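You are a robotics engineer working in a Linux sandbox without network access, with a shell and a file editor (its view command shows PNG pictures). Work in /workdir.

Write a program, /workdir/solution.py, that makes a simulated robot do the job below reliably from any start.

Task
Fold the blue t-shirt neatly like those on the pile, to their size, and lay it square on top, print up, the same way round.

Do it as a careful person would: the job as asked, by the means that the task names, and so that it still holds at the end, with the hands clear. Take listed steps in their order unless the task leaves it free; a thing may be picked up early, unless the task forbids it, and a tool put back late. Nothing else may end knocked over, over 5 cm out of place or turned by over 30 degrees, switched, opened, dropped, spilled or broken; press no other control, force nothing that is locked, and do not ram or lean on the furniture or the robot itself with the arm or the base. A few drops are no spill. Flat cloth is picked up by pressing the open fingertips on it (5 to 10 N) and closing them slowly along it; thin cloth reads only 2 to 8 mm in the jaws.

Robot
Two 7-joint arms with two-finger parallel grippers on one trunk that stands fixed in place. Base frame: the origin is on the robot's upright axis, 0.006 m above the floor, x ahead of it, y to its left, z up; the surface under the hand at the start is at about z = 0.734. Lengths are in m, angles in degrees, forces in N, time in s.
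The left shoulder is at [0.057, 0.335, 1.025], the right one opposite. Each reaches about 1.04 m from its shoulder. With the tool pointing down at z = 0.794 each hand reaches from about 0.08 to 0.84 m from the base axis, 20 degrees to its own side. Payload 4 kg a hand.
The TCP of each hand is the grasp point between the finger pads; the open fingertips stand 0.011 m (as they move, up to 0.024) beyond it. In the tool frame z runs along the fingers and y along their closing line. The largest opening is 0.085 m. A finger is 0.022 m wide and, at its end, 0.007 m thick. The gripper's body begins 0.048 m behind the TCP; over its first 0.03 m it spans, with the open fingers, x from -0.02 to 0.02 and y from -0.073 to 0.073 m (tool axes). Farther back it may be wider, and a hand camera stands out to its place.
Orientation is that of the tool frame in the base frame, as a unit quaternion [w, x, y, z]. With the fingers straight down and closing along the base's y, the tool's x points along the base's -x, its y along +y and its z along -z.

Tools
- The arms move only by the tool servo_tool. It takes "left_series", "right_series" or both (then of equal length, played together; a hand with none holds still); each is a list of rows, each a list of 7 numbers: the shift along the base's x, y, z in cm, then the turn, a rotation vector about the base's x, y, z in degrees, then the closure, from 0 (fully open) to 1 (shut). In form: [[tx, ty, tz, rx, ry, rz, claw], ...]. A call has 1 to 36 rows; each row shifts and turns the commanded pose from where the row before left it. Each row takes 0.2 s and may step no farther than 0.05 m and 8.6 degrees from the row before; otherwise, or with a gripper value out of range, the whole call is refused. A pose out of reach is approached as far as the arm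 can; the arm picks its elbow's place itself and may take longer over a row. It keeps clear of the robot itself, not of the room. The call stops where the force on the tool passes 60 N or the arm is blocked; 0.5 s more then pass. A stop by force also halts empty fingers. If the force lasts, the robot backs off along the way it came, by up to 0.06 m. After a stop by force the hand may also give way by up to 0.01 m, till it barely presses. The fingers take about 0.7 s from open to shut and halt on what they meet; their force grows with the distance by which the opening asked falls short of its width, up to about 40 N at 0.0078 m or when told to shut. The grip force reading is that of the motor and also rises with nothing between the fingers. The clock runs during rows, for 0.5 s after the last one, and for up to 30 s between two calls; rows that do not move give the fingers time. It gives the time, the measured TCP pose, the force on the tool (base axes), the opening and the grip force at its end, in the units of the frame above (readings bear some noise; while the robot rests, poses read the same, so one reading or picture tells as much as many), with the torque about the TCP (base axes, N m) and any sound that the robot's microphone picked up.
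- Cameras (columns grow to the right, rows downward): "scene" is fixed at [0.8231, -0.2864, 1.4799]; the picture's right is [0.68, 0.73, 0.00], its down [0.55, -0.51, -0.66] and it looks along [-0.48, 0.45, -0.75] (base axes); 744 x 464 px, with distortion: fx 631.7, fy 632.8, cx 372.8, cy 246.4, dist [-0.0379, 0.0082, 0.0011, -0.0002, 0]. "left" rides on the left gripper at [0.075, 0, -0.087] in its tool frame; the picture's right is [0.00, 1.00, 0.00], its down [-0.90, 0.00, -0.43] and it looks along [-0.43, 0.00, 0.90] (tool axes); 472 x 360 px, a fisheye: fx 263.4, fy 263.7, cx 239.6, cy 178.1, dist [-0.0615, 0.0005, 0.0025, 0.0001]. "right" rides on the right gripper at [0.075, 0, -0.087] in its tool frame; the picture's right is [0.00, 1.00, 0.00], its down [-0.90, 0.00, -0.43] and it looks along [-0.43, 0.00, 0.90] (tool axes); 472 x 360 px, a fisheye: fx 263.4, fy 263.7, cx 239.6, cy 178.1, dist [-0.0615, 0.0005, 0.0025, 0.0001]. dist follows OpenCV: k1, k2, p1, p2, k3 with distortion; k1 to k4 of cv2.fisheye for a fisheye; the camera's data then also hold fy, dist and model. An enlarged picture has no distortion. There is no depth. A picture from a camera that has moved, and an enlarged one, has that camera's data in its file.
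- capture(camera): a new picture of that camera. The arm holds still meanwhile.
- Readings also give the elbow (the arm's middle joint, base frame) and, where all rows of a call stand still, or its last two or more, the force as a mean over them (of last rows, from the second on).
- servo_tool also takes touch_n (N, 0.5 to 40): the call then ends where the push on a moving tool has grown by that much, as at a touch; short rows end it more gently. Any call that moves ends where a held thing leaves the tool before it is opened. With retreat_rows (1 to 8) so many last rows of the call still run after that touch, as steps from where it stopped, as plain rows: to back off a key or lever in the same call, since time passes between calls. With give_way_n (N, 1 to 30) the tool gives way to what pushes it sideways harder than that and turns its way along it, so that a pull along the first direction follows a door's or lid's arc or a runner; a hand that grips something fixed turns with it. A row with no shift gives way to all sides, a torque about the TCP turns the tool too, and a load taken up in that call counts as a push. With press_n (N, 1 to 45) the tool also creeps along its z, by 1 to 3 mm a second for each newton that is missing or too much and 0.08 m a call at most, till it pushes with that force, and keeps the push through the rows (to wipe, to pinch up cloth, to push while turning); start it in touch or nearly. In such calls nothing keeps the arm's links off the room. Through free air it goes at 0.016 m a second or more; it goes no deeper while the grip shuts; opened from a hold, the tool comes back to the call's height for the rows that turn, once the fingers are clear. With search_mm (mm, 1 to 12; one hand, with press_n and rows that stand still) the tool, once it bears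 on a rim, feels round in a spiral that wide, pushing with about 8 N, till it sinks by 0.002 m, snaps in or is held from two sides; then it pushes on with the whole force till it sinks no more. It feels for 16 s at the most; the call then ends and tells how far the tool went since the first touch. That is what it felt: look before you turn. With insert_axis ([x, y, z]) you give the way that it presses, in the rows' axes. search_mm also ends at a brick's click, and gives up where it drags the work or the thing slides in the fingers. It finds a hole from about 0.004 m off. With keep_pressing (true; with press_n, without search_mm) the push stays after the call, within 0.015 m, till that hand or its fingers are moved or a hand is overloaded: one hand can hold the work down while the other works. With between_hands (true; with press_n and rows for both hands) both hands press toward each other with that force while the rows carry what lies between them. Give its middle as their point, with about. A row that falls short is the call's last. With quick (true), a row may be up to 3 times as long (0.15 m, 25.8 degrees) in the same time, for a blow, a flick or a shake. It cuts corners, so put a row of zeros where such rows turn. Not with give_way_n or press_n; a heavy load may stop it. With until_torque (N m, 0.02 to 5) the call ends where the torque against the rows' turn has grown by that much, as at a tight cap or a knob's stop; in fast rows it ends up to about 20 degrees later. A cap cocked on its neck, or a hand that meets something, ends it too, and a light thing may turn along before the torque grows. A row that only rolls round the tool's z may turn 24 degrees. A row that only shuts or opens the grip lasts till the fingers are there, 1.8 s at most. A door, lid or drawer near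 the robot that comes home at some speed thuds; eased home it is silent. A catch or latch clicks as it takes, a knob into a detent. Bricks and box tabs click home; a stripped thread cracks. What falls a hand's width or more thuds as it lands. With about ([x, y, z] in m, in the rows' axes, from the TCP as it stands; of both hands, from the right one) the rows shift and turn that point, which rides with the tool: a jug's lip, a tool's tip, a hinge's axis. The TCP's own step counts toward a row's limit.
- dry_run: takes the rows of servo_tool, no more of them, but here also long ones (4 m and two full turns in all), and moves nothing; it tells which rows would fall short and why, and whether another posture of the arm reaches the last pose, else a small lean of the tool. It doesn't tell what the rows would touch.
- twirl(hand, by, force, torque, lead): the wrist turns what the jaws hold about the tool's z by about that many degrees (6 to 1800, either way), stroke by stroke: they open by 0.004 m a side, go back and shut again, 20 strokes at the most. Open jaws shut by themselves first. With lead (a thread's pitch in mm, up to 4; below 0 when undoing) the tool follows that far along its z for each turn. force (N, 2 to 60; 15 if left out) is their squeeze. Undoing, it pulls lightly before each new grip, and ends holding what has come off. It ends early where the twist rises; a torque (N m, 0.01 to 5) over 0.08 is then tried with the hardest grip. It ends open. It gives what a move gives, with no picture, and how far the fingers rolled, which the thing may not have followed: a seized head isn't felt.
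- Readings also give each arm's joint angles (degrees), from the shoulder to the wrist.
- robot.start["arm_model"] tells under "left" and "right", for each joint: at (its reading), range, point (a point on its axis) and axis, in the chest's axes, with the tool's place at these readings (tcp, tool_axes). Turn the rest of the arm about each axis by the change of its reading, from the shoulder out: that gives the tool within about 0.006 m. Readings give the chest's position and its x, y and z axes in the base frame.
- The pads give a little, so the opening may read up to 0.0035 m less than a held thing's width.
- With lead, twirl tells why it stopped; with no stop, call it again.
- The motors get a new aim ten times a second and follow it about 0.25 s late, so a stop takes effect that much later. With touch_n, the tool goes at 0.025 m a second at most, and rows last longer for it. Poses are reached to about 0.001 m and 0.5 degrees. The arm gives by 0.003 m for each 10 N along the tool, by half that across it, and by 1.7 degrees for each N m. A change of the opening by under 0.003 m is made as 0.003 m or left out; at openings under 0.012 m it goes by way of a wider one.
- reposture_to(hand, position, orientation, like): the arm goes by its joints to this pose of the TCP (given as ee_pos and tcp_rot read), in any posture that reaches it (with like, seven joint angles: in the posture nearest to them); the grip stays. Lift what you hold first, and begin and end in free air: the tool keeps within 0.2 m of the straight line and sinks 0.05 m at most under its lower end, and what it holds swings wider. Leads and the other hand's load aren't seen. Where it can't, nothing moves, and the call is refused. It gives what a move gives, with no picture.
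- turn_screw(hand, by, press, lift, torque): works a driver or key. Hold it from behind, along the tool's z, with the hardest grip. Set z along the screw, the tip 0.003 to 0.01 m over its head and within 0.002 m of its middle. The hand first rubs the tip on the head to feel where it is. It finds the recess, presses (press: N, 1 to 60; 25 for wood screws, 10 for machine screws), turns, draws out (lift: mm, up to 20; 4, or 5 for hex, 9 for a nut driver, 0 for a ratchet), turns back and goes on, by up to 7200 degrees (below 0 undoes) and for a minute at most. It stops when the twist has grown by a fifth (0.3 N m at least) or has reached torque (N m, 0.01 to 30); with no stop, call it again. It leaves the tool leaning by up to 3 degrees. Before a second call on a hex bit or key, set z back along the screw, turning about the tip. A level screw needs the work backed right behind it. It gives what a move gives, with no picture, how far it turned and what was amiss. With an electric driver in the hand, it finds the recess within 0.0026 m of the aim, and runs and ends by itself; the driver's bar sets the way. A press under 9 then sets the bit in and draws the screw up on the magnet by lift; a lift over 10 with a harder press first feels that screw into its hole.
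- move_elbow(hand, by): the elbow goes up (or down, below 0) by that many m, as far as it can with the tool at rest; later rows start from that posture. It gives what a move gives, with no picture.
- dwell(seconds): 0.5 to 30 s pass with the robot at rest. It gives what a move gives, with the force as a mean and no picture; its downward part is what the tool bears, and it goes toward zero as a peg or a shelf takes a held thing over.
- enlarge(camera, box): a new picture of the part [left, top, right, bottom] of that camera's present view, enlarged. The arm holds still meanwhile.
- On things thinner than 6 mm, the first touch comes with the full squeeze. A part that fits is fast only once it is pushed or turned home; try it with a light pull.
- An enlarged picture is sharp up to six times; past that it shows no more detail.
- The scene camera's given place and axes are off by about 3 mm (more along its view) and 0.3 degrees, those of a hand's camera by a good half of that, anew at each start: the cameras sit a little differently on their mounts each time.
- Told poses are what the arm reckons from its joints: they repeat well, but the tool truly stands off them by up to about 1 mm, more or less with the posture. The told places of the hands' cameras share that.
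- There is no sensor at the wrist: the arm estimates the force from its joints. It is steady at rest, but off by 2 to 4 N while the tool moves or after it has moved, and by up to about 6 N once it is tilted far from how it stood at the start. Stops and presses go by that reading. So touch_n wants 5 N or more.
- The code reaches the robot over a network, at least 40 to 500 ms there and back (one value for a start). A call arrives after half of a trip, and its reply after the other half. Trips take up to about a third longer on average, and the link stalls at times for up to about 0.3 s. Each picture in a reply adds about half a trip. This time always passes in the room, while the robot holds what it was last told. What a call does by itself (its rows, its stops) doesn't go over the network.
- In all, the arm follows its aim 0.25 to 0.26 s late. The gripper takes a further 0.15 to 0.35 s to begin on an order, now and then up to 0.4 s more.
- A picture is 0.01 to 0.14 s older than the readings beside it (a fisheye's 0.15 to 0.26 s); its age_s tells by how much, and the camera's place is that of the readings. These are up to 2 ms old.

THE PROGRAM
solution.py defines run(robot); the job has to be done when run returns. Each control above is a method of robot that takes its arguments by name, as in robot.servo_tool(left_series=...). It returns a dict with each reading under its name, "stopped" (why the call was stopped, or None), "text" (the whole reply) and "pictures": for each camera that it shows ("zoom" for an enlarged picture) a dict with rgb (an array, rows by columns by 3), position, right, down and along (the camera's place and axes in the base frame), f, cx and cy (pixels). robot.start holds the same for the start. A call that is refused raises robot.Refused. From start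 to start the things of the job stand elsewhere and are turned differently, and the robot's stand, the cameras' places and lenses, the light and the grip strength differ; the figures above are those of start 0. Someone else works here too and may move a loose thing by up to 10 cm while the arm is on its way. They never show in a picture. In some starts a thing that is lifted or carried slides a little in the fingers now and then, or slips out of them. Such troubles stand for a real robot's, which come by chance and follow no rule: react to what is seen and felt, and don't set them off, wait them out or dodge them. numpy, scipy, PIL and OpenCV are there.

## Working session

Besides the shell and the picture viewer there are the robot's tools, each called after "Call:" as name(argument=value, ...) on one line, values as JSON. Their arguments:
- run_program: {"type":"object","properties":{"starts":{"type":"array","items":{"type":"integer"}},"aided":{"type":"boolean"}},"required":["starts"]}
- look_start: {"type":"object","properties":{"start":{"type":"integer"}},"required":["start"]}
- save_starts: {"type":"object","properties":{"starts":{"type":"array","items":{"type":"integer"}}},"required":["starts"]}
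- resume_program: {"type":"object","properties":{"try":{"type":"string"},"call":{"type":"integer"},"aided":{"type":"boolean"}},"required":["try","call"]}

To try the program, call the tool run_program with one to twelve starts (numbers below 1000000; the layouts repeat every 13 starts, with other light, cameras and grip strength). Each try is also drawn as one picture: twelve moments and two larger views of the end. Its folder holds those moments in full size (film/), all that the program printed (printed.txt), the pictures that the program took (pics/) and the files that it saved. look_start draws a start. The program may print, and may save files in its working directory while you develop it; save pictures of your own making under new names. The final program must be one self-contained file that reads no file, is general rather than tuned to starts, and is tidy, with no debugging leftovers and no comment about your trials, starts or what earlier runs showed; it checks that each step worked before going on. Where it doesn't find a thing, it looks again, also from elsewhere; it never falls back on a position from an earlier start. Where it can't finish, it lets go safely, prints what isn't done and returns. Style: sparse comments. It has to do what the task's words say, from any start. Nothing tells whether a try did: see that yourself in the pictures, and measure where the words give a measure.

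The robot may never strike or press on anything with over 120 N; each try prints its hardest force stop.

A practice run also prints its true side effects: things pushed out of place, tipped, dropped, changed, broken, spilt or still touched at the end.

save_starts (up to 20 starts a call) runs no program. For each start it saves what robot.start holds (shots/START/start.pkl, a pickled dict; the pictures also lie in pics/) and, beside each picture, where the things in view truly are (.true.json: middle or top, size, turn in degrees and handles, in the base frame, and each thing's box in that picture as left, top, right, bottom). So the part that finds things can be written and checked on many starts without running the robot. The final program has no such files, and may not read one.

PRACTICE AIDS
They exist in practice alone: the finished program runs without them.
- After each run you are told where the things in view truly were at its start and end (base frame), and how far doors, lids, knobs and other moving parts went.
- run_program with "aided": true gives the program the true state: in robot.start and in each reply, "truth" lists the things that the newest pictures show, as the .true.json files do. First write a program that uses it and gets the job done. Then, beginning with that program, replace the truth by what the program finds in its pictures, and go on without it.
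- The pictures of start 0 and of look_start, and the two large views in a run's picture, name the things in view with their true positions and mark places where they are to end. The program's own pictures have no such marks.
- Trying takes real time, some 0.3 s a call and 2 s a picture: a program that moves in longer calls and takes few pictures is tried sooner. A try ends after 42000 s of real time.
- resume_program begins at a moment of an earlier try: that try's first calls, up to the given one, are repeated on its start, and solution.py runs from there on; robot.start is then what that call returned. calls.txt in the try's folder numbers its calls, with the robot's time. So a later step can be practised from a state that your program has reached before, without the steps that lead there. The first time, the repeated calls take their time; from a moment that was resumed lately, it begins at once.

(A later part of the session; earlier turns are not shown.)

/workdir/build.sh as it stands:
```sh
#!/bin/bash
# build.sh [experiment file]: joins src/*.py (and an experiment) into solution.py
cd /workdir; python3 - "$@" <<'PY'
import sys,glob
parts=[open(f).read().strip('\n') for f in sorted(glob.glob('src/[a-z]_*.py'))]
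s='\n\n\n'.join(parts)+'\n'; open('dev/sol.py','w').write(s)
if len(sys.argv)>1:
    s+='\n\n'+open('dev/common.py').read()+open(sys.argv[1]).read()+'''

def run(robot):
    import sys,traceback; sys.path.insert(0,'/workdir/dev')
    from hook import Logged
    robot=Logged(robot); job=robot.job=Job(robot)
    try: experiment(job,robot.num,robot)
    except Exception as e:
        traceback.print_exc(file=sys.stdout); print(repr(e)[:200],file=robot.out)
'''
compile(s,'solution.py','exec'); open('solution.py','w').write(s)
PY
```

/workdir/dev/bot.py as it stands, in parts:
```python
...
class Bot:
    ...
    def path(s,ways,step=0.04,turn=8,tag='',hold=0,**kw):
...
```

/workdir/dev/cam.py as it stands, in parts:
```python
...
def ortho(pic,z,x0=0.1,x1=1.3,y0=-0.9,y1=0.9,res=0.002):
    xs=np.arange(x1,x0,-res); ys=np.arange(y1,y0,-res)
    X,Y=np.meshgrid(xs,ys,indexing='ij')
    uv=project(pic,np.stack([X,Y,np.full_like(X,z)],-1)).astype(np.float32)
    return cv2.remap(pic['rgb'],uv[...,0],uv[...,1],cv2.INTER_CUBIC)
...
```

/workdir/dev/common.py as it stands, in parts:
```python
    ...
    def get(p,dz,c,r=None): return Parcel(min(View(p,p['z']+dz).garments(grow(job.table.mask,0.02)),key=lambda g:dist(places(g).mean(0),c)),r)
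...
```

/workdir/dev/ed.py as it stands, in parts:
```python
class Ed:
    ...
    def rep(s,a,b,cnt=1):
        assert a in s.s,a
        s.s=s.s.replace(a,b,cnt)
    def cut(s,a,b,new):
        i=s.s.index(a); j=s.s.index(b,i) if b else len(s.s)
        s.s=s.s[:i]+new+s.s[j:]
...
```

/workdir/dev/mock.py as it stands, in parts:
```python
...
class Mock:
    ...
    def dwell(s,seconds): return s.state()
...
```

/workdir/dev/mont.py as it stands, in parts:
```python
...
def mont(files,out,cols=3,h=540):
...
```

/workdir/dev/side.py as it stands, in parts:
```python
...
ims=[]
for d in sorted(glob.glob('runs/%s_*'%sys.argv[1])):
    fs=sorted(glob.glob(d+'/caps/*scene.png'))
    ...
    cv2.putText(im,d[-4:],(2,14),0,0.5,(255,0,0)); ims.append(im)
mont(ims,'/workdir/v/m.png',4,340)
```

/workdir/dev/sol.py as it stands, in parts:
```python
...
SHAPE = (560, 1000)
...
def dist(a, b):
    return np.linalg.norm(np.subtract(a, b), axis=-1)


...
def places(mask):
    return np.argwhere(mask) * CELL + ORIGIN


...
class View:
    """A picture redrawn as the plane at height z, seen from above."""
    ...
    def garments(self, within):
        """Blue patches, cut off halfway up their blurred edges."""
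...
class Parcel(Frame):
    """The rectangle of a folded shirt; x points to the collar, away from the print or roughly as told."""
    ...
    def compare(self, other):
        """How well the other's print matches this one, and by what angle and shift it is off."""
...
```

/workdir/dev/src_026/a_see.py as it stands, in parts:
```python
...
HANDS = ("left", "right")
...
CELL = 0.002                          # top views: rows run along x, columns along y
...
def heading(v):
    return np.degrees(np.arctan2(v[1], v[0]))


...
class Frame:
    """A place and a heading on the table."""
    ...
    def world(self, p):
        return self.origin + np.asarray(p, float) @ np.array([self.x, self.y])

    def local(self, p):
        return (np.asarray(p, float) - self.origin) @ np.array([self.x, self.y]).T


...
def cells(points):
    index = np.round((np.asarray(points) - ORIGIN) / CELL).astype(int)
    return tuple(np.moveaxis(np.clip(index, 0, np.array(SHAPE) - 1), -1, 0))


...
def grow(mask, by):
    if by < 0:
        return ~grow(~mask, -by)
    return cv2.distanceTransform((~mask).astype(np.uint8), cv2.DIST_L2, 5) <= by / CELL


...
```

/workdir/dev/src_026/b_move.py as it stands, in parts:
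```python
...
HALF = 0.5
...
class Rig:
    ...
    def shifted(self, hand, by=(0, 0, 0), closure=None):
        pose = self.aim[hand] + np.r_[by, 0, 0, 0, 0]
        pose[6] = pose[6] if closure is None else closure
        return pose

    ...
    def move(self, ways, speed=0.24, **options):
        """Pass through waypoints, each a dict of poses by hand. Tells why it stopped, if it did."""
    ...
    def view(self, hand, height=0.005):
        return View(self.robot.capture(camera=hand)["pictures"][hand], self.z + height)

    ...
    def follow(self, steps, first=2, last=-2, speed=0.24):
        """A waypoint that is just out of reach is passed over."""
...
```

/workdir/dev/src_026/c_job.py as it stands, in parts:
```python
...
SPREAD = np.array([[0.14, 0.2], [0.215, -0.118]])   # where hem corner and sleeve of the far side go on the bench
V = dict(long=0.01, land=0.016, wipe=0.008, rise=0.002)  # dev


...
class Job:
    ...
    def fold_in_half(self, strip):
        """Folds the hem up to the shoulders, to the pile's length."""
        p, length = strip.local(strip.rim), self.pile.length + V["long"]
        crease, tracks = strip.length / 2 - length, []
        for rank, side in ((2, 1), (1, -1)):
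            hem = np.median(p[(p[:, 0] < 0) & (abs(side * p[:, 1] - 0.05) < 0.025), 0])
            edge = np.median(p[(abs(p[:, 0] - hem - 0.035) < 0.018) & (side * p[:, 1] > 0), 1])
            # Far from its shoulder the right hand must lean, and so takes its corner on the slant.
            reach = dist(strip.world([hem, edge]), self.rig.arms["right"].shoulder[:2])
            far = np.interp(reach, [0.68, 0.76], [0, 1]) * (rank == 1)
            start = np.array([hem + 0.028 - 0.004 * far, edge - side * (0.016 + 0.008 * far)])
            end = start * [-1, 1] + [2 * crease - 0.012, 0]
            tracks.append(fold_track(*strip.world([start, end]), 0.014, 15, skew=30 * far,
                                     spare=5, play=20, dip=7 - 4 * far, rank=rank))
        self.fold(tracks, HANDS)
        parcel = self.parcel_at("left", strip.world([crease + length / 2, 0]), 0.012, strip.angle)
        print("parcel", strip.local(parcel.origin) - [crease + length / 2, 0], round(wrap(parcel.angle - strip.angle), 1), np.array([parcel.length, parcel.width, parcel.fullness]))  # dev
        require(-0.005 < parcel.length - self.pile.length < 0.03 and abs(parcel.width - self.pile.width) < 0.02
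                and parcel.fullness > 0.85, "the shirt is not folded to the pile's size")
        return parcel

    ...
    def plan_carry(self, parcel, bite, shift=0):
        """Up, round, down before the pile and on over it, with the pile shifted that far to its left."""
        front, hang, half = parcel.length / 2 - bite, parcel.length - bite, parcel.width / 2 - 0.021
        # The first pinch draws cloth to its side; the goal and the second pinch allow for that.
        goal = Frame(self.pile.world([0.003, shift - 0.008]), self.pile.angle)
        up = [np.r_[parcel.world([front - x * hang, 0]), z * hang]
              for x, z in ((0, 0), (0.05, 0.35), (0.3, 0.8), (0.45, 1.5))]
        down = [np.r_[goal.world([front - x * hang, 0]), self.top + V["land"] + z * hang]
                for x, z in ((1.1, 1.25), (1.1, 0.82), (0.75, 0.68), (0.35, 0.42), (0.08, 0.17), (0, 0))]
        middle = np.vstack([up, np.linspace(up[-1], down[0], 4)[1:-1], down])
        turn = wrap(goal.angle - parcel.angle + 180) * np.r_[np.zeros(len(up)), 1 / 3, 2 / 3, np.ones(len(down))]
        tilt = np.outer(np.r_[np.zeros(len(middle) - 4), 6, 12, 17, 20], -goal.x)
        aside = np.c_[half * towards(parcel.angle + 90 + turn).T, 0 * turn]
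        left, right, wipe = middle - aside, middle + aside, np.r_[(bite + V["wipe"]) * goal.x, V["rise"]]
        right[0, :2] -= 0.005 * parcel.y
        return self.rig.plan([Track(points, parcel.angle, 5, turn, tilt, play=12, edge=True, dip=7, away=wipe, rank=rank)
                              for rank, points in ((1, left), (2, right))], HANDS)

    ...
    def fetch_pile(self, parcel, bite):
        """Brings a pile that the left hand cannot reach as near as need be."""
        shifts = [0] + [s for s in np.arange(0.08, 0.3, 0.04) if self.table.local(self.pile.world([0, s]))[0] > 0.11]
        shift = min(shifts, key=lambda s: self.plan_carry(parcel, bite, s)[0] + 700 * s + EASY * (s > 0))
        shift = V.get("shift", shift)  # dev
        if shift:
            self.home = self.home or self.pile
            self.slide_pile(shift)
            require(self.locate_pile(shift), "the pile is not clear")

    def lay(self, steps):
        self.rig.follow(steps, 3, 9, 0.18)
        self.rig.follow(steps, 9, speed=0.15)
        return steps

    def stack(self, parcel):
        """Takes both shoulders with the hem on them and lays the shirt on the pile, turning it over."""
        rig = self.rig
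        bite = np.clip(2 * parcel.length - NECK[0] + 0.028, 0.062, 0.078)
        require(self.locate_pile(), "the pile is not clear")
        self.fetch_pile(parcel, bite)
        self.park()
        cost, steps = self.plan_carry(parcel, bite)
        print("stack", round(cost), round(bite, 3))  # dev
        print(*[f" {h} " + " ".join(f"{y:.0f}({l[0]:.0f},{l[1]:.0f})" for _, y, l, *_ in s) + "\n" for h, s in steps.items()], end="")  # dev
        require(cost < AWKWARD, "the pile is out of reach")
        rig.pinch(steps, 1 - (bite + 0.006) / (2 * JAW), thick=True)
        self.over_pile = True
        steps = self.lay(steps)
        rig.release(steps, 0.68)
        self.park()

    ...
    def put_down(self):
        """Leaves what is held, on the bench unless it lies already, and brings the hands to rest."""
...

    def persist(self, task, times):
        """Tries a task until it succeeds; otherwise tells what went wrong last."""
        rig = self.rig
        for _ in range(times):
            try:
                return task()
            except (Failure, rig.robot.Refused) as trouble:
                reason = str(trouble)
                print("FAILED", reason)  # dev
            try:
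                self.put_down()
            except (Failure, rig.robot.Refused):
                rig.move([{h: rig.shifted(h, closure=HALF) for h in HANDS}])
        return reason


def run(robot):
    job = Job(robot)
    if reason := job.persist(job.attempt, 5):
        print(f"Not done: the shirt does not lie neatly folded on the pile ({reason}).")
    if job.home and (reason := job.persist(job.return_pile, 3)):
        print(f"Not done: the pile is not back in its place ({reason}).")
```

```bash
cd /workdir && cat dev/ed.py dev/mk2.sh && PYTHONPATH=dev python3 - <<'E'
from ed import Ed
with Ed('c_job.py') as e:
    e.rep('V = dict(long=0.01, land=0.016, wipe=0.008, rise=0.002)  # dev\n','')
    e.rep('self.pile.length + V["long"]','self.pile.length + 0.01')
    e.rep('"""Folds the hem up to the shoulders, to the pile\'s length."""','"""Folds the hem up to the shoulders; turning the shirt over will shorten it to the pile\'s length."""')
    e.rep('self.top + V["land"] + z','self.top + 0.016 + z')
    e.rep('np.r_[(bite + V["wipe"]) * goal.x, V["rise"]]','np.r_[(bite + 0.008) * goal.x, 0.002]')
    e.rep('        shift = V.get("shift", shift)  # dev\n','')
    e.rep('''        # The first pinch draws cloth to its side; the goal and the second pinch allow for that.
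        goal = Frame(self.pile.world([0.003, shift - 0.008]), self.pile.angle)''','''        goal = Frame(self.pile.world([0.002, shift]), self.pile.angle)''')
    e.rep('''        right[0, :2] -= 0.005 * parcel.y
''','''        right[0, :2] -= 0.005 * parcel.y      # the first pinch draws the cloth to its side
''')
    e.rep('''        shifts = [0] + [s for s in np.arange(0.08, 0.3, 0.04) if self.table.local(self.pile.world([0, s]))[0] > 0.11]
''','''        pile, taken = self.pile, grow(parcel.mask, 0.04)
        shifts = [0] + [s for s in np.arange(0.08, 0.3, 0.04) if self.table.local(pile.world([0, s]))[0] > 0.11
                        and not taken[cells(pile.rim + s * pile.y)].any()]
''')
    e.cut('    def lay(self, steps):','    def stack(self, parcel):','''    def sag(self, left, right):
        """How far to the right the shirt hangs from two points, by its lower corner against the table."""
        frame = Frame((left + right)[:2] / 2, heading(right - left))
        grid = np.moveaxis(np.mgrid[0.07:0.15:CELL, -0.04:0.04:CELL], 0, -1)
        red = self.rig.view("right", right[2] / 3).red[cells(frame.world(grid))]
        cloth = (red < 0.5 * np.median(red[-1])).mean(1) > 0.1
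        print("sag", round(grid[cloth.argmin(), 0, 0], 3), round(grid[cloth.argmin(), 0, 0] - self.pile.width / 2 - 0.011, 4))  # dev
        return np.clip(grid[cloth.argmin(), 0, 0] - self.pile.width / 2 - 0.011, -0.01, 0.01) if cloth[0] else 0

''')
    e.rep('''        self.over_pile = True
        steps = self.lay(steps)
''','''        rig.follow(steps, 3, 6, 0.18)
        rig.robot.dwell(seconds=0.5)
        sag = self.sag(*(steps[h][5].point for h in HANDS))
        for step in steps["left"][6:] + steps["right"][6:]:
            step.point[:2] += sag * self.pile.y
        self.over_pile = True
        rig.follow(steps, 6, 9, 0.18)
        rig.robot.dwell(seconds=1)
        rig.follow(steps, 9, speed=0.15)
''')
E
sed -n '/def fetch_pile/,/def return_pile/p' src/c_job.py; grep -h 'lay/follow\|lay/snap t=\|release' runs/026_start448/log.txt | cut -c1-80
```

```text
class Ed:
    def __init__(s,p): s.p='/workdir/src/'+p; s.s=open(s.p).read()
    def rep(s,a,b,cnt=1):
        assert a in s.s,a
        s.s=s.s.replace(a,b,cnt)
    def cut(s,a,b,new):
        i=s.s.index(a); j=s.s.index(b,i) if b else len(s.s)
        s.s=s.s[:i]+new+s.s[j:]
    def __enter__(s): return s
    def __exit__(s,t,*a):
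        if t is None: open(s.p,'w').write(s.s)
#!/bin/bash
/workdir/dev/mk.sh; grep -h "^==\|^trail\|^stack\|^fetch\|^slide\|^spread\|^work" /tmp/m1.txt /tmp/m2.txt | awk '/^==/{print " L" $2; next} /^trail/{printf "%s %s; ",$1,$3; next} {printf "%s %s; ",$1,$2}'
    def fetch_pile(self, parcel, bite):
        """Brings a pile that the left hand cannot reach as near as need be."""
        pile, taken = self.pile, grow(parcel.mask, 0.04)
        shifts = [0] + [s for s in np.arange(0.08, 0.3, 0.04) if self.table.local(pile.world([0, s]))[0] > 0.11
                        and not taken[cells(pile.rim + s * pile.y)].any()]
        shift = min(shifts, key=lambda s: self.plan_carry(parcel, bite, s)[0] + 700 * s + EASY * (s > 0))
        if shift:
            self.home = self.home or self.pile
            self.slide_pile(shift)
            require(self.locate_pile(shift), "the pile is not clear")

    def sag(self, left, right):
        """How far to the right the shirt hangs from two points, by its lower corner against the table."""
        frame = Frame((left + right)[:2] / 2, heading(right - left))
        grid = np.moveaxis(np.mgrid[0.07:0.15:CELL, -0.04:0.04:CELL], 0, -1)
        red = self.rig.view("right", right[2] / 3).red[cells(frame.world(grid))]
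        cloth = (red < 0.5 * np.median(red[-1])).mean(1) > 0.1
        print("sag", round(grid[cloth.argmin(), 0, 0], 3), round(grid[cloth.argmin(), 0, 0] - self.pile.width / 2 - 0.011, 4))  # dev
        return np.clip(grid[cloth.argmin(), 0, 0] - self.pile.width / 2 - 0.011, -0.01, 0.01) if cloth[0] else 0

    def stack(self, parcel):
        """Takes both shoulders with the hem on them and lays the shirt on the pile, turning it over."""
        rig = self.rig
        bite = np.clip(2 * parcel.length - NECK[0] + 0.028, 0.062, 0.078)
        require(self.locate_pile(), "the pile is not clear")
        self.fetch_pile(parcel, bite)
        self.park()
        cost, steps = self.plan_carry(parcel, bite)
        print("stack", round(cost), round(bite, 3))  # dev
        print(*[f" {h} " + " ".join(f"{y:.0f}({l[0]:.0f},{l[1]:.0f})" for _, y, l, *_ in s) + "\n" for h, s in steps.items()], end="")  # dev
        require(cost < AWKWARD, "the pile is out of reach")
        rig.pinch(steps, 1 - (bite + 0.006) / (2 * JAW), thick=True)
        rig.follow(steps, 3, 6, 0.18)
        rig.robot.dwell(seconds=0.5)
        sag = self.sag(*(steps[h][5].point for h in HANDS))
        for step in steps["left"][6:] + steps["right"][6:]:
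            step.point[:2] += sag * self.pile.y
        self.over_pile = True
        rig.follow(steps, 6, 9, 0.18)
        rig.robot.dwell(seconds=1)
        rig.follow(steps, 9, speed=0.15)
        rig.release(steps, 0.68)
        self.park()

    def inspect(self):
        pile = self.pile
        laid = self.parcel_at("right", pile.origin, self.top + 0.012, pile.angle)
        overhang = (np.abs(pile.local(laid.rim)) - [pile.length / 2, pile.width / 2]).max()
        fit, angle, shift = pile.compare(laid)
        print("laid", np.r_[overhang, fit, angle, shift])  # dev
        self.park()
        require(fit > 0.88, "the print does not show smoothly on top")
        require(overhang < 0.021 and abs(angle) < 8 and np.abs(shift).max() < 0.022, "the shirt is not square on the pile")

    def return_pile(self):
#32 persist/attempt/flatten/draw_out/trail/release t=90.1 real=340 L[ 0.558 -0.2
#33 persist/attempt/flatten/draw_out/trail/release/part t=91.4 real=342 L[ 0.556
#43 persist/attempt/flatten/spread_by_ends/spread/release t=121.1 real=639 L[0.7
#44 persist/attempt/flatten/spread_by_ends/spread/release/part t=123.2 real=654 
#54 persist/attempt/flatten/<genexpr>/spread_by_side/spread/release t=153.1 real
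#55 persist/attempt/flatten/<genexpr>/spread_by_side/spread/release/part t=154.4
#65 persist/attempt/flatten/<genexpr>/spread_by_side/spread/release t=185.9 real
#66 persist/attempt/flatten/<genexpr>/spread_by_side/spread/release/part t=187.3
#77 persist/attempt/flatten/<genexpr>/spread_by_side/spread/release t=218.7 real
#78 persist/attempt/flatten/<genexpr>/spread_by_side/spread/release/part t=220.0
#86 persist/attempt/fold_sides/fold_side/fold/release t=241.9 real=1742 L[0.5   
#87 persist/attempt/fold_sides/fold_side/fold/release/part t=243.8 real=1746 L[0
#95 persist/attempt/fold_sides/fold_side/fold/release t=266.2 real=2007 L[0.506 
#96 persist/attempt/fold_sides/fold_side/fold/release/part t=268.1 real=2012 L[0
#111 persist/attempt/fold_in_half/fold/release t=301.4 real=2483 L[ 0.576 -0.16 
#112 persist/attempt/fold_in_half/fold/release/part t=303.3 real=2510 L[ 0.606 -
#133 persist/attempt/stack/lay/snap t=347.1 real=3101 e-0.30 
#136 persist/attempt/stack/lay/follow t=351.4 real=3263 L[ 0.425 -0.046  1.002] 
#137 persist/attempt/stack/lay/snap t=352.6 real=3305 e-0.24 
#140 persist/attempt/stack/lay/snap t=355.4 real=3398 e-0.24 
#143 persist/attempt/stack/lay/follow t=360.7 real=3553 L[ 0.375 -0.309  1.02 ] 
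#144 persist/attempt/stack/lay/snap t=361.9 real=3585 e-0.37 
#147 persist/attempt/stack/lay/snap t=364.7 real=3655 e-0.37 
#150 persist/attempt/stack/lay/follow t=369.3 real=3853 L[ 0.493 -0.305  0.884] 
#151 persist/attempt/stack/lay/snap t=370.5 real=3923 e-0.39 
#154 persist/attempt/stack/lay/follow t=373.3 real=4076 L[ 0.549 -0.303  0.819] 
#155 persist/attempt/stack/lay/snap t=374.5 real=4142 e-0.39 
#159 persist/attempt/stack/lay/follow t=380.1 real=4372 L[ 0.374 -0.301  1.019] 
#160 persist/attempt/stack/lay/snap t=382.3 real=4451 e-0.36 
#163 persist/attempt/stack/lay/follow t=386.6 real=4610 L[ 0.493 -0.303  0.884] 
#164 persist/attempt/stack/lay/snap t=387.9 real=4664 e-0.39 
#167 persist/attempt/stack/lay/follow t=391.4 real=4815 L[ 0.548 -0.304  0.818] 
#168 persist/attempt/stack/lay/snap t=392.7 real=4856 e-0.39 
#171 persist/attempt/stack/release t=396.9 real=4961 L[ 0.631 -0.302  0.824] F[ 
#172 persist/attempt/stack/release/part t=398.7 real=4978 L[ 0.625 -0.272  0.95 
```

```bash
cd /workdir && PYTHONPATH=dev python3 - <<'E'
from ed import Ed
with Ed('c_job.py') as e:
    e.rep('fit > 0.88','fit > 0.92')
    e.rep('overhang < 0.021 and abs(angle) < 8','overhang < 0.02 and abs(angle) < 7')
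    e.cut('    def persist(self','def run(robot)','''    def persist(self, task, times):
        """Tries a task until it succeeds; otherwise tells what went wrong last."""
        rig, troubles = self.rig, (Failure, ValueError, self.rig.robot.Refused)
        for _ in range(times):
            try:
                return task()
            except troubles as trouble:
                reason = str(trouble)
                print("FAILED", reason)  # dev
            try:
                self.put_down()
            except troubles:
                rig.move([{h: rig.shifted(h, closure=HALF) for h in HANDS}])
        return reason


''')
s=open('build.sh').read()
s=s.replace("compile(s,","if len(sys.argv)==1: s=''.join(l for l in s.splitlines(True) if not l.rstrip().endswith('# dev'))\ncompile(s,")
open('build.sh','w').write(s)
E
cat dev/mk.sh; ./build.sh dev/e6.py; time dev/mk2.sh; grep -il 'error\|Traceback' /tmp/m1.txt /tmp/m2.txt
```

```text
#!/bin/bash
cd /workdir; export OMP_NUM_THREADS=1 OPENBLAS_NUM_THREADS=1
python3 dev/mock.py ${A:-0 1 14 2 3 1004 1043 1069 4 5 278} > /tmp/m1.txt 2>&1 & python3 dev/mock.py ${B:-1045 1032 6 7 8 1035 500001 9 10 11 12} > /tmp/m2.txt 2>&1; wait
cat /tmp/m1.txt /tmp/m2.txt | grep "^==\|LIMIT\|CLOSE\|Error\|Failure$1" | cut -c1-170 | awk '/^==/{n=0;print;next} n++<3'
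== 0 [0.63 0.23] 257 wall -0.37 fake_run/survey/locate_pile/parcel_at/step_aside/travel0 -0.53 0.015 8
== 1 [0.52 0.  ] 256 wall -0.39 fake_run/stack/release/part2 -0.59 0.019 7
== 14 [ 0.67 -0.  ] 258 wall -0.39 fake_run/fold_in_half/fold/release/part1 -0.6 0.02 8
== 2 [0.59 0.01] 258 wall -0.39 fake_run/fold_in_half/fold/release/part1 -0.54 0.019 9
== 3 [0.62 0.11] 255 wall -0.37 fake_run/survey/locate_pile/parcel_at/step_aside/travel0 -0.59 0.02 6
== 1004 [0.52 0.02] 255 wall -0.39 fake_run/fold_in_half/fold/release/part1 -0.68 0.02 7
== 1043 [0.52 0.12] 252 wall -0.39 fake_run/take_back/pinch/travel11 -0.58 0.02 7
  LIMIT fake_run/spread_by_side/spread/release right 5 [12. 98. -7. -1.  7. 17. 81.] [ 1.05 -0.12  0.8 ]
  LIMIT fake_run/spread_by_side/spread/release/part right 0 [ 13. 103. -17. -18.   6.  27.  93.] [ 1.05 -0.13  0.83]
  LIMIT fake_run/spread_by_side/spread/park/travel right 0 [ 15. 107. -19. -47.   2.  53.  92.] [ 1.   -0.16  0.93]
== 1069 [0.84 0.03] 261 wall -0.39 fake_run/take_back/trail/park/travel8 -0.67 0.02 8
== 4 [0.58 0.13] 256 wall -0.43 fake_run/take_back/trail/follow2 -0.54 0.016 7
== 5 [0.58 0.  ] 257 wall -0.4 fake_run/stack/release/part2 -0.62 0.019 8
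== 278 [ 0.73 -0.01] 257 wall -0.42 fake_run/take_back/trail/follow2 -0.58 0.02 7
  CLOSE fake_run/stack/pinch 2 0.009 (6, 7)
  CLOSE fake_run/stack/pinch/seize/close_on 1 0.002 (6, 5)
  CLOSE fake_run/stack/pinch/seize/close_on 2 0.01 (6, 3)
== 1045 [0.71 0.27] 232 wall -0.37 fake_run/survey/locate_pile/parcel_at/step_aside/travel0 -0.37 -0.083 7
== 1032 [0.58 0.  ] 261 wall -0.51 fake_run/stack/release/part2 -0.81 0.017 9
== 6 [0.61 0.01] 260 wall -0.38 fake_run/stack/release/part2 -0.67 0.019 8
== 7 [0.72 0.13] 258 wall -0.43 fake_run/take_back/trail/follow3 -0.59 0.017 7
== 8 [0.66 0.05] 258 wall -0.37 fake_run/survey/locate_pile/parcel_at/step_aside/travel0 -0.64 0.019 7
== 1035 [0.66 0.05] 258 wall -0.37 fake_run/survey/locate_pile/parcel_at/step_aside/travel0 -0.64 0.019 7
== 500001 [0.52 0.16] 254 wall -0.38 fake_run/take_back/pinch/travel11 -0.54 0.02 7
== 9 [0.6  0.17] 256 wall -0.37 fake_run/survey/locate_pile/parcel_at/step_aside/travel0 -0.5 0.019 9
== 10 [0.63 0.  ] 302 wall -0.53 fake_run/stack/fetch_pile/slide_pile/travel5 -0.89 0.019 8
== 11 [ 0.61 -0.  ] 259 wall -0.39 fake_run/stack/release/part2 -0.68 0.02 7
== 12 [0.62 0.08] 259 wall -0.38 fake_run/fold_in_half/fold/release/part2 -0.63 0.018 8
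spread 24; spread 84; work 4; work 10; work 72; stack 27; trail 36;  L0
spread 47; spread 172; work 2; work 2; work 6; stack 27; trail 16;  L1
spread 23; spread 68; work 2; work 4; work 7; stack 58; trail 19;  L14
spread 22; spread 92; work 1; work 2; work 6; stack 25; trail 17;  L2
spread 17; spread 64; work 2; work 3; work 28; stack 19; trail 26;  L3
spread 33; spread 137; work 2; work 3; work 6; stack 23; trail 18;  L1004
spread 22; spread 109; work 2; work 4; work 43; stack 13; trail 24;  L1043
spread 50; spread 280; work 13; work 39; work 224; stack 253; trail 48;  L1069
spread 17; spread 78; work 2; work 4; work 38; stack 23; trail 24;  L4
spread 24; spread 101; work 1; work 3; work 7; stack 29; trail 22;  L5
spread 27; spread 60; work 3; work 8; work 21; stack 35; trail 24;  L278
spread 116; spread 1653; work 14; work 52; work 10; stack 574; trail 35;  L1045
spread 24; spread 103; work 1; work 2; work 7; stack 132; trail 16;  L1032
spread 22; spread 88; work 2; work 2; work 6; stack 26; trail 17;  L6
spread 26; spread 64; work 5; work 12; work 69; stack 26; trail 35;  L7
spread 22; spread 68; work 2; work 4; work 8; stack 43; trail 22;  L8
spread 22; spread 69; work 2; work 4; work 10; stack 43; trail 22;  L1035
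spread 27; spread 126; work 3; work 6; work 54; stack 14; trail 23;  L500001
spread 28; spread 105; work 3; work 8; work 24; stack 19; trail 25;  L9
spread 23; spread 86; work 2; work 2; work 5; slide 2; stack 70; trail 16; slide 0;  L10
spread 21; spread 83; work 1; work 3; work 8; stack 66; trail 17;  L11
spread 25; spread 88; work 2; work 4; work 4; stack 37; trail 20;  L12
real	1m25.024s
user	2m43.799s
sys	0m1.780s
```

```bash
cd /workdir && ./build.sh && grep -n 'print(\|dev' solution.py; wc solution.py; python3 -m pyflakes solution.py 2>&1 | head
```

```text
1145:        print(f"Not done: the shirt does not lie neatly folded on the pile ({reason}).")
1147:        print(f"Not done: the pile is not back in its place ({reason}).")
 1147  6718 57697 solution.py
python3.13: No module named pyflakes
```

Call:
run_program(starts=[508,509,510,511,512,513,514,515,516,517,518,519])

```text
start 508: the program ran to its end; ended at 369 s after 148 calls; force stops 0; side effects: none; picture: runs/027_start508/film.png
truly, at the start (base frame, m): blue t-shirt middle [0.641, -0.026, 0.76], its own corners (two of the hem, then the upper outer ends) [[0.659, -0.033, 0.736], [0.626, 0.025, 0.736], [0.605, 0.062, 0.74], [0.705, -0.101, 0.736]], the middle of its top edge [0.643, 0.089, 0.736], 24% lying open; folded blue t-shirt middle [0.644, -0.392, 0.766], turned -92.0 degrees; folded blue t-shirt middle [0.654, -0.389, 0.745], turned -95.0 degrees
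truly, at the end (base frame, m): blue t-shirt middle [0.637, -0.395, 0.788], its own corners (two of the hem, then the upper outer ends) [[0.724, -0.355, 0.785], [0.715, -0.413, 0.784], [0.671, -0.34, 0.788], [0.662, -0.435, 0.789]], the middle of its top edge [0.752, -0.4, 0.787], 28% lying open

start 509: the program ran to its end; ended at 342 s after 144 calls; force stops 0; side effects: none; picture: runs/027_start509/film.png
truly, at the start (base frame, m): blue t-shirt middle [0.603, -0.016, 0.763], its own corners (two of the hem, then the upper outer ends) [[0.618, -0.027, 0.738], [0.603, 0.038, 0.739], [0.593, 0.079, 0.743], [0.644, -0.106, 0.738]], the middle of its top edge [0.637, 0.094, 0.739], 24% lying open; folded blue t-shirt middle [0.52, -0.366, 0.768], turned -96.0 degrees; folded blue t-shirt middle [0.53, -0.364, 0.747], turned -99.0 degrees
truly, at the end (base frame, m): blue t-shirt middle [0.511, -0.366, 0.79], its own corners (two of the hem, then the upper outer ends) [[0.615, -0.344, 0.786], [0.596, -0.412, 0.786], [0.553, -0.326, 0.788], [0.521, -0.417, 0.792]], the middle of its top edge [0.623, -0.387, 0.781], 28% lying open

start 510: the program ran to its end; ended at 386 s after 144 calls; force stops 0; side effects: none; picture: runs/027_start510/film.png
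truly, at the start (base frame, m): blue t-shirt middle [0.636, 0.013, 0.769], its own corners (two of the hem, then the upper outer ends) [[0.654, 0.005, 0.745], [0.624, 0.065, 0.745], [0.604, 0.102, 0.749], [0.697, -0.065, 0.744]], the middle of its top edge [0.644, 0.128, 0.745], 24% lying open; folded blue t-shirt middle [0.563, -0.295, 0.775], turned -69.0 degrees; folded blue t-shirt middle [0.57, -0.291, 0.753], turned -71.0 degrees
truly, at the end (base frame, m): blue t-shirt middle [0.556, -0.301, 0.798], its own corners (two of the hem, then the upper outer ends) [[0.621, -0.235, 0.793], [0.649, -0.293, 0.791], [0.562, -0.249, 0.8], [0.594, -0.334, 0.798]], the middle of its top edge [0.659, -0.26, 0.789], 27% lying open

start 511: the program ran to its end; ended at 374 s after 146 calls; force stops 0; side effects: none; picture: runs/027_start511/film.png
truly, at the start (base frame, m): blue t-shirt middle [0.605, 0.076, 0.758], its own corners (two of the hem, then the upper outer ends) [[0.622, 0.07, 0.733], [0.587, 0.126, 0.734], [0.565, 0.162, 0.738], [0.672, 0.004, 0.733]], the middle of its top edge [0.602, 0.191, 0.734], 24% lying open; folded blue t-shirt middle [0.579, -0.268, 0.763], turned -117.0 degrees; folded blue t-shirt middle [0.588, -0.265, 0.742], turned -119.0 degrees
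truly, at the end (base frame, m): blue t-shirt middle [0.565, -0.267, 0.785], its own corners (two of the hem, then the upper outer ends) [[0.663, -0.274, 0.784], [0.631, -0.332, 0.78], [0.611, -0.239, 0.783], [0.569, -0.324, 0.787]], the middle of its top edge [0.661, -0.316, 0.777], 28% lying open

start 512: the program ran to its end; ended at 410 s after 169 calls; force stops 0; side effects: none; picture: runs/027_start512/film.png
truly, at the start (base frame, m): blue t-shirt middle [0.525, 0.005, 0.768], its own corners (two of the hem, then the upper outer ends) [[0.542, -0.004, 0.743], [0.516, 0.058, 0.743], [0.5, 0.097, 0.747], [0.581, -0.077, 0.743]], the middle of its top edge [0.541, 0.119, 0.743], 24% lying open; folded blue t-shirt middle [0.418, -0.421, 0.773], turned -87.0 degrees; folded blue t-shirt middle [0.431, -0.411, 0.752], turned -90.0 degrees
truly, at the end (base frame, m): blue t-shirt middle [0.414, -0.423, 0.798], its own corners (two of the hem, then the upper outer ends) [[0.502, -0.377, 0.794], [0.485, -0.439, 0.796], [0.436, -0.403, 0.802], [0.439, -0.47, 0.798]], the middle of its top edge [0.524, -0.422, 0.785], 27% lying open

start 513: the program ran to its end; ended at 395 s after 157 calls; force stops 0; side effects: none; picture: runs/027_start513/film.png
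truly, at the start (base frame, m): blue t-shirt middle [0.589, -0.128, 0.775], its own corners (two of the hem, then the upper outer ends) [[0.602, -0.142, 0.75], [0.598, -0.075, 0.751], [0.595, -0.033, 0.755], [0.614, -0.223, 0.75]], the middle of its top edge [0.641, -0.025, 0.751], 24% lying open; folded blue t-shirt middle [0.52, -0.376, 0.78], turned -87.0 degrees; folded blue t-shirt middle [0.532, -0.367, 0.759], turned -90.0 degrees
truly, at the end (base frame, m): blue t-shirt middle [0.513, -0.377, 0.804], its own corners (two of the hem, then the upper outer ends) [[0.592, -0.346, 0.8], [0.588, -0.423, 0.804], [0.539, -0.335, 0.8], [0.535, -0.426, 0.81]], the middle of its top edge [0.624, -0.362, 0.792], 27% lying open

start 514: the program ran to its end; ended at 348 s after 144 calls; force stops 0; side effects: none; picture: runs/027_start514/film.png
truly, at the start (base frame, m): blue t-shirt middle [0.629, 0.029, 0.761], its own corners (two of the hem, then the upper outer ends) [[0.642, 0.015, 0.736], [0.638, 0.082, 0.737], [0.634, 0.124, 0.741], [0.656, -0.066, 0.736]], the middle of its top edge [0.68, 0.132, 0.737], 24% lying open; folded blue t-shirt middle [0.611, -0.261, 0.766], turned -114.0 degrees; folded blue t-shirt middle [0.621, -0.258, 0.745], turned -117.0 degrees
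truly, at the end (base frame, m): blue t-shirt middle [0.597, -0.259, 0.789], its own corners (two of the hem, then the upper outer ends) [[0.702, -0.263, 0.786], [0.653, -0.335, 0.79], [0.634, -0.24, 0.782], [0.587, -0.306, 0.794]], the middle of its top edge [0.706, -0.297, 0.778], 29% lying open

start 515: the program ran to its end; ended at 366 s after 147 calls; force stops 0; side effects: none; picture: runs/027_start515/film.png
truly, at the start (base frame, m): blue t-shirt middle [0.67, 0.009, 0.764], its own corners (two of the hem, then the upper outer ends) [[0.686, -0.001, 0.74], [0.664, 0.063, 0.74], [0.65, 0.102, 0.744], [0.72, -0.076, 0.739]], the middle of its top edge [0.693, 0.122, 0.74], 24% lying open; folded blue t-shirt middle [0.663, -0.336, 0.77], turned -80.0 degrees; folded blue t-shirt middle [0.674, -0.324, 0.749], turned -82.0 degrees
truly, at the end (base frame, m): blue t-shirt middle [0.659, -0.334, 0.792], its own corners (two of the hem, then the upper outer ends) [[0.747, -0.288, 0.792], [0.752, -0.366, 0.794], [0.678, -0.298, 0.788], [0.686, -0.374, 0.795]], the middle of its top edge [0.766, -0.313, 0.794], 28% lying open

start 516: the program ran to its end; ended at 413 s after 146 calls; force stops 0; side effects: none; picture: runs/027_start516/film.png
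truly, at the start (base frame, m): blue t-shirt middle [0.622, 0.173, 0.764], its own corners (two of the hem, then the upper outer ends) [[0.641, 0.175, 0.74], [0.583, 0.21, 0.74], [0.547, 0.231, 0.744], [0.715, 0.14, 0.74]], the middle of its top edge [0.567, 0.273, 0.74], 24% lying open; folded blue t-shirt middle [0.616, -0.202, 0.77], turned -84.0 degrees; folded blue t-shirt middle [0.625, -0.198, 0.749], turned -86.0 degrees
truly, at the end (base frame, m): blue t-shirt middle [0.601, -0.204, 0.793], its own corners (two of the hem, then the upper outer ends) [[0.682, -0.165, 0.79], [0.692, -0.231, 0.787], [0.617, -0.164, 0.789], [0.636, -0.249, 0.793]], the middle of its top edge [0.714, -0.189, 0.782], 28% lying open

start 517: the program ran to its end; ended at 709 s after 292 calls; force stops 0; side effects: none; picture: runs/027_start517/film.png
truly, at the start (base frame, m): blue t-shirt middle [0.626, -0.236, 0.759], its own corners (two of the hem, then the upper outer ends) [[0.644, -0.235, 0.735], [0.59, -0.197, 0.735], [0.555, -0.173, 0.739], [0.716, -0.276, 0.735]], the middle of its top edge [0.578, -0.132, 0.735], 24% lying open; folded blue t-shirt middle [0.642, -0.68, 0.765], turned -62.0 degrees; folded blue t-shirt middle [0.648, -0.674, 0.744], turned -65.0 degrees
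truly, at the end (base frame, m): blue t-shirt middle [0.632, -0.693, 0.788], its own corners (two of the hem, then the upper outer ends) [[0.696, -0.617, 0.785], [0.725, -0.702, 0.788], [0.641, -0.64, 0.786], [0.675, -0.719, 0.791]], the middle of its top edge [0.723, -0.634, 0.781], 27% lying open

start 518: the program ran to its end; ended at 374 s after 148 calls; force stops 0; side effects: none; picture: runs/027_start518/film.png
truly, at the start (base frame, m): blue t-shirt middle [0.622, -0.132, 0.775], its own corners (two of the hem, then the upper outer ends) [[0.639, -0.139, 0.751], [0.605, -0.081, 0.751], [0.583, -0.045, 0.755], [0.688, -0.205, 0.75]], the middle of its top edge [0.621, -0.017, 0.751], 24% lying open; folded blue t-shirt middle [0.56, -0.452, 0.781], turned -71.0 degrees; folded blue t-shirt middle [0.568, -0.447, 0.76], turned -73.0 degrees
truly, at the end (base frame, m): blue t-shirt middle [0.552, -0.456, 0.804], its own corners (two of the hem, then the upper outer ends) [[0.625, -0.392, 0.803], [0.637, -0.461, 0.798], [0.581, -0.408, 0.804], [0.601, -0.488, 0.804]], the middle of its top edge [0.657, -0.419, 0.793], 27% lying open

start 519: the program ran to its end; ended at 1002 s after 356 calls; force stops 0; side effects: none; picture: runs/027_start519/film.png
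truly, at the start (base frame, m): blue t-shirt middle [0.623, -0.055, 0.768], its own corners (two of the hem, then the upper outer ends) [[0.64, -0.062, 0.743], [0.609, -0.003, 0.743], [0.589, 0.034, 0.747], [0.686, -0.131, 0.743]], the middle of its top edge [0.628, 0.06, 0.743], 24% lying open; folded blue t-shirt middle [0.688, -0.302, 0.773], turned -94.0 degrees; folded blue t-shirt middle [0.698, -0.304, 0.752], turned -97.0 degrees
truly, at the end (base frame, m): blue t-shirt middle [0.676, -0.303, 0.796], its own corners (two of the hem, then the upper outer ends) [[0.758, -0.271, 0.787], [0.745, -0.382, 0.787], [0.726, -0.273, 0.794], [0.692, -0.344, 0.792]], the middle of its top edge [0.792, -0.3, 0.791], 29% lying open
```

```bash
cd /workdir && cp solution.py dev/solution_027.py && cp -r src dev/src_027; ls runs/027_start517 runs/027_start517/pics | head -120; cat runs/027_*/printed.txt | head; cat runs/027_start517/pics/$(ls runs/027_start517/pics | grep json | tail -1); cat dev/cam.py | head -30
```

```text
runs/027_start517:
calls.txt
film
film.png
pics
printed.txt
solution.py

runs/027_start517/pics:
000_left.json
000_left.png
000_right.json
000_right.png
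000_scene.json
000_scene.png
006_right.json
006_right.png
007_left.json
007_left.png
017_right.json
017_right.png
028_right.json
028_right.png
031_left.json
031_left.png
048_left.json
048_left.png
063_left.json
063_left.png
078_left.json
078_left.png
091_left.json
091_left.png
105_left.json
105_left.png
115_left.json
115_left.png
127_left.json
127_left.png
147_left.json
147_left.png
152_right.json
152_right.png
163_right.json
163_right.png
177_right.json
177_right.png
189_right.json
189_right.png
215_right.json
215_right.png
218_left.json
218_left.png
230_left.json
230_left.png
242_left.json
242_left.png
254_left.json
254_left.png
265_left.json
265_left.png
276_left.json
276_left.png
295_left.json
295_left.png
299_right.json
299_right.png
314_right.json
314_right.png
325_right.json
325_right.png
337_right.json
337_right.png
{"position": [0.6391, -0.6768, 1.1862], "right": [-0.5142, -0.8576, 0.0023], "down": [-0.84, 0.5042, 0.2008], "along": [-0.1732, 0.1014, -0.9796], "f": 263.4, "cx": 239.6, "cy": 178.1, "fy": 263.7, "dist": [-0.0615, 0.0005, 0.0025, 0.0001], "model": "fisheye", "age_s": 0.214}import numpy as np, cv2
def project(pic, P):
    P=np.asarray(P,float)
    d=P-np.asarray(pic['position'])
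    x,y,z=d@np.asarray(pic['right']),d@np.asarray(pic['down']),d@np.asarray(pic['along'])
    k=pic.get('dist'); model=pic.get('model')
    if model=='fisheye':
        r=np.hypot(x,y)+1e-12; t=np.arctan2(r,z); t2=t*t
        s=t*(1+t2*(k[0]+t2*(k[1]+t2*(k[2]+t2*k[3]))))/r
        a,b=x*s,y*s
    else:
        z=np.maximum(z,1e-6); a,b=x/z,y/z
        if k is not None:
            r2=np.minimum(a*a+b*b,2); s=1+r2*(k[0]+r2*(k[1]+r2*k[4]))
            a,b=a*s+2*k[2]*a*b+k[3]*(r2+2*a*a),b*s+k[2]*(r2+2*b*b)+2*k[3]*a*b
    return np.stack([pic['f']*a+pic['cx'],pic.get('fy',pic['f'])*b+pic['cy']],-1)
def ortho(pic,z,x0=0.1,x1=1.3,y0=-0.9,y1=0.9,res=0.002):
    xs=np.arange(x1,x0,-res); ys=np.arange(y1,y0,-res)
    X,Y=np.meshgrid(xs,ys,indexing='ij')
    uv=project(pic,np.stack([X,Y,np.full_like(X,z)],-1)).astype(np.float32)
    return cv2.remap(pic['rgb'],uv[...,0],uv[...,1],cv2.INTER_CUBIC)
def grid(im,x0=0.1,x1=1.3,y0=-0.9,y1=0.9,res=0.002,step=0.1):
    im=im.copy()
    for x in np.arange(np.ceil(x0/step)*step,x1,step):
        r=int(round((x1-x)/res)); im[r:r+1,::3]=(255,0,0); cv2.putText(im,f'{x:.2f}',(0,r),0,0.4,(0,255,0))
    for y in np.arange(np.ceil(y0/step)*step,y1,step):
        c=int(round((y1-y)/res)); im[::3,c:c+1]=(255,0,0); cv2.putText(im,f'{y:.2f}',(c,10),0,0.35,(0,255,0))
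    return im
import json,glob
from PIL import Image
```

View /workdir/runs/027_start519/film.png

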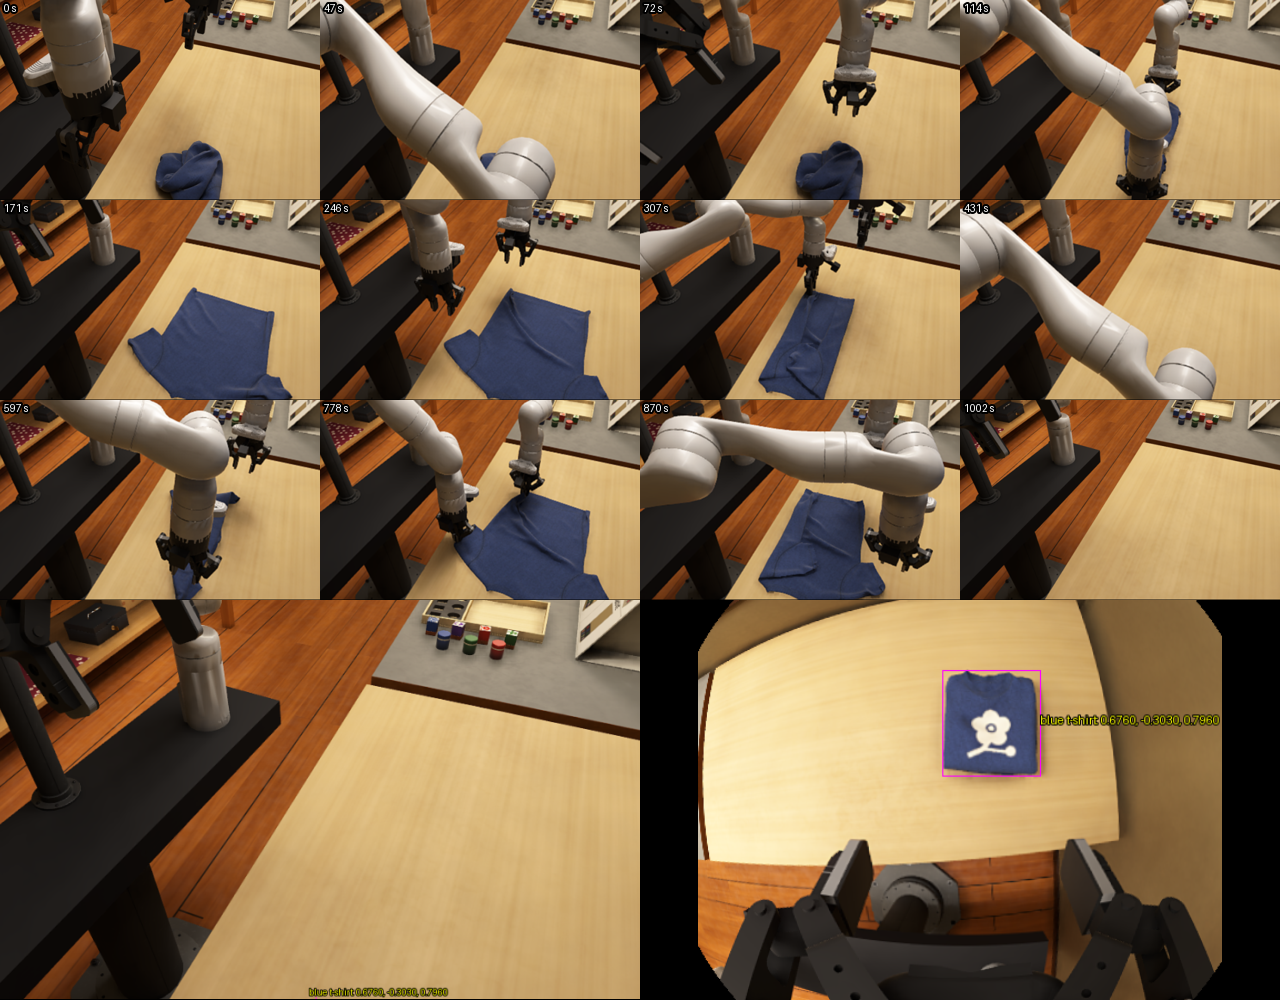

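```bash
cd /workdir && cat > dev/piles.txt <<'E'
508 0.644 -0.392 0.766 -92
509 0.52 -0.366 0.768 -96
510 0.563 -0.295 0.775 -69
511 0.579 -0.268 0.763 -117
512 0.418 -0.421 0.773 -87
513 0.52 -0.376 0.78 -87
514 0.611 -0.261 0.766 -114
515 0.663 -0.336 0.77 -80
516 0.616 -0.202 0.77 -84
517 0.642 -0.68 0.765 -62
518 0.56 -0.452 0.781 -71
519 0.688 -0.302 0.773 -94
E
cat > dev/un.py <<'E'
# un.py RUN [size]: lays of a run without the hook, against the pile's true outline (seen outline if it was slid)
import sys,glob,json,os; sys.path.insert(0,'/workdir/dev')
import numpy as np, cv2
from sol import *
import cam; from mont import mont
mm=lambda a:str((1000*np.array(a)).round().astype(int).tolist()).replace(' ','')
P={int(l.split()[0]):np.array(l.split()[1:],float) for l in open('dev/piles.txt')}
def load(f):
    p={k:(np.array(v) if isinstance(v,list) else v) for k,v in json.load(open(f[:-4]+'.json')).items()}
    p['rgb']=cv2.imread(f)[...,::-1].copy(); return p
def parcel(p,z,roughly=None):
    xy=p['position'][:2]
    return Parcel(min(View(p,z).garments(np.ones(SHAPE,bool)),key=lambda g:dist(places(g).mean(0),xy)),roughly)
h=int(sys.argv[2]) if len(sys.argv)>2 else 320; ims=[]
for d in sorted(glob.glob('runs/%s_*'%sys.argv[1])):
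    n=int(d.split('start')[1]); T=P[n]; top=T[2]+0.008
    fs=sorted(glob.glob(d+'/pics/*_right.png'))[1:]; ps=[load(f) for f in fs]
    for i in range(2,len(ps)):
        if not(ps[i-1]['position'][2]<top+0.35 and abs(ps[i]['position'][2]-ps[i-2]['position'][2]-0.024)<0.008): continue
        pile=parcel(ps[i-2],top-0.012); laid=parcel(ps[i],top+0.012,pile.angle)
        F=Frame(T[:2],T[3]+90); slid=dist(F.origin,pile.origin)>0.05
        if slid: F=Frame(pile.world([0.003,0]),pile.angle)
        q=F.local(parcel(ps[i],top+0.02,pile.angle).rim); fit,angle,shift=pile.compare(laid)
        print(n,fs[i][-13:-10],'beyond true edges back,right,front,left',mm(np.r_[-q.min(0),q.max(0)]-[0.1145,0.0945]*2),'size',mm([laid.length-pile.length,laid.width-pile.width]),
              'inspect',mm((np.abs(pile.local(laid.rim))-[pile.length/2,pile.width/2]).max()),round(float(fit),3),angle,mm(shift),'slid'*int(slid),'pile err',mm(F.local(pile.origin)))
        c=F.origin; r=0.32/h; im=cam.ortho(ps[i],top+0.02,c[0]-0.16,c[0]+0.16,c[1]-0.16,c[1]+0.16,r)
        b=(im[...,2].astype(int)-im[...,0]>8); im=np.clip(255*(im/255.)**(np.log(150/255)/np.log(np.median(im[...,2][b])/255)),0,255).astype(np.uint8)
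        cv2.polylines(im,[((c+0.16-F.world(np.array([[1,1],[-1,1],[-1,-1],[1,-1]])*[0.1145,0.0945]))[:,::-1]/r).astype(np.int32)],True,(255,0,0))
        cv2.putText(im,f'{n} {fs[i][-13:-10]}',(3,14),0,0.5,(200,0,0)); ims.append(im[:h,:h])
mont(ims,'/workdir/v/m.png',int(os.environ.get('C',5)),h)
E
python3 dev/un.py 027
```

```text
508 181 beyond true edges back,right,front,left [-4,8,1,-2] size [7,10] inspect 13 0.95 -1 [14,-12]  pile err [-1,0]
509 176 beyond true edges back,right,front,left [-3,7,6,5] size [8,13] inspect 13 0.947 -6 [4,-4]  pile err [2,1]
510 179 beyond true edges back,right,front,left [-6,8,-4,-1] size [2,12] inspect 15 0.944 0 [8,-8]  pile err [-1,1]
511 181 beyond true edges back,right,front,left [1,7,-8,1] size [4,11] inspect 16 0.944 -2 [0,-10]  pile err [-2,4]
512 206 beyond true edges back,right,front,left [-5,5,8,2] size [8,6] inspect 13 0.948 -4 [20,-8]  pile err [-1,0]
513 193 beyond true edges back,right,front,left [-11,1,9,5] size [5,9] inspect 11 0.942 0 [10,4]  pile err [2,2]
514 176 beyond true edges back,right,front,left [-3,9,2,-2] size [9,13] inspect 15 0.929 -1 [6,4]  pile err [0,1]
515 181 beyond true edges back,right,front,left [-9,1,5,8] size [2,13] inspect 12 0.952 -3 [10,10]  pile err [0,1]
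516 182 beyond true edges back,right,front,left [4,1,-4,-3] size [8,1] inspect 8 0.96 0 [4,0]  pile err [-1,3]
517 189 beyond true edges back,right,front,left [9,16,-11,-2] size [6,12] inspect 20 0.941 7 [2,-12] slid pile err [-3,0]
517 325 beyond true edges back,right,front,left [4,6,-12,-1] size [1,9] inspect 11 0.947 -1 [-6,-8] slid pile err [-3,0]
518 183 beyond true edges back,right,front,left [0,9,-1,2] size [1,8] inspect 13 0.955 -4 [8,0]  pile err [0,-1]
519 182 beyond true edges back,right,front,left [-10,5,13,7] size [12,11] inspect 21 0.892 -8 [50,16]  pile err [-2,-1]
519 408 beyond true edges back,right,front,left [-3,12,-2,0] size [3,14] inspect 16 0.957 3 [10,-6]  pile err [-1,-1]
```

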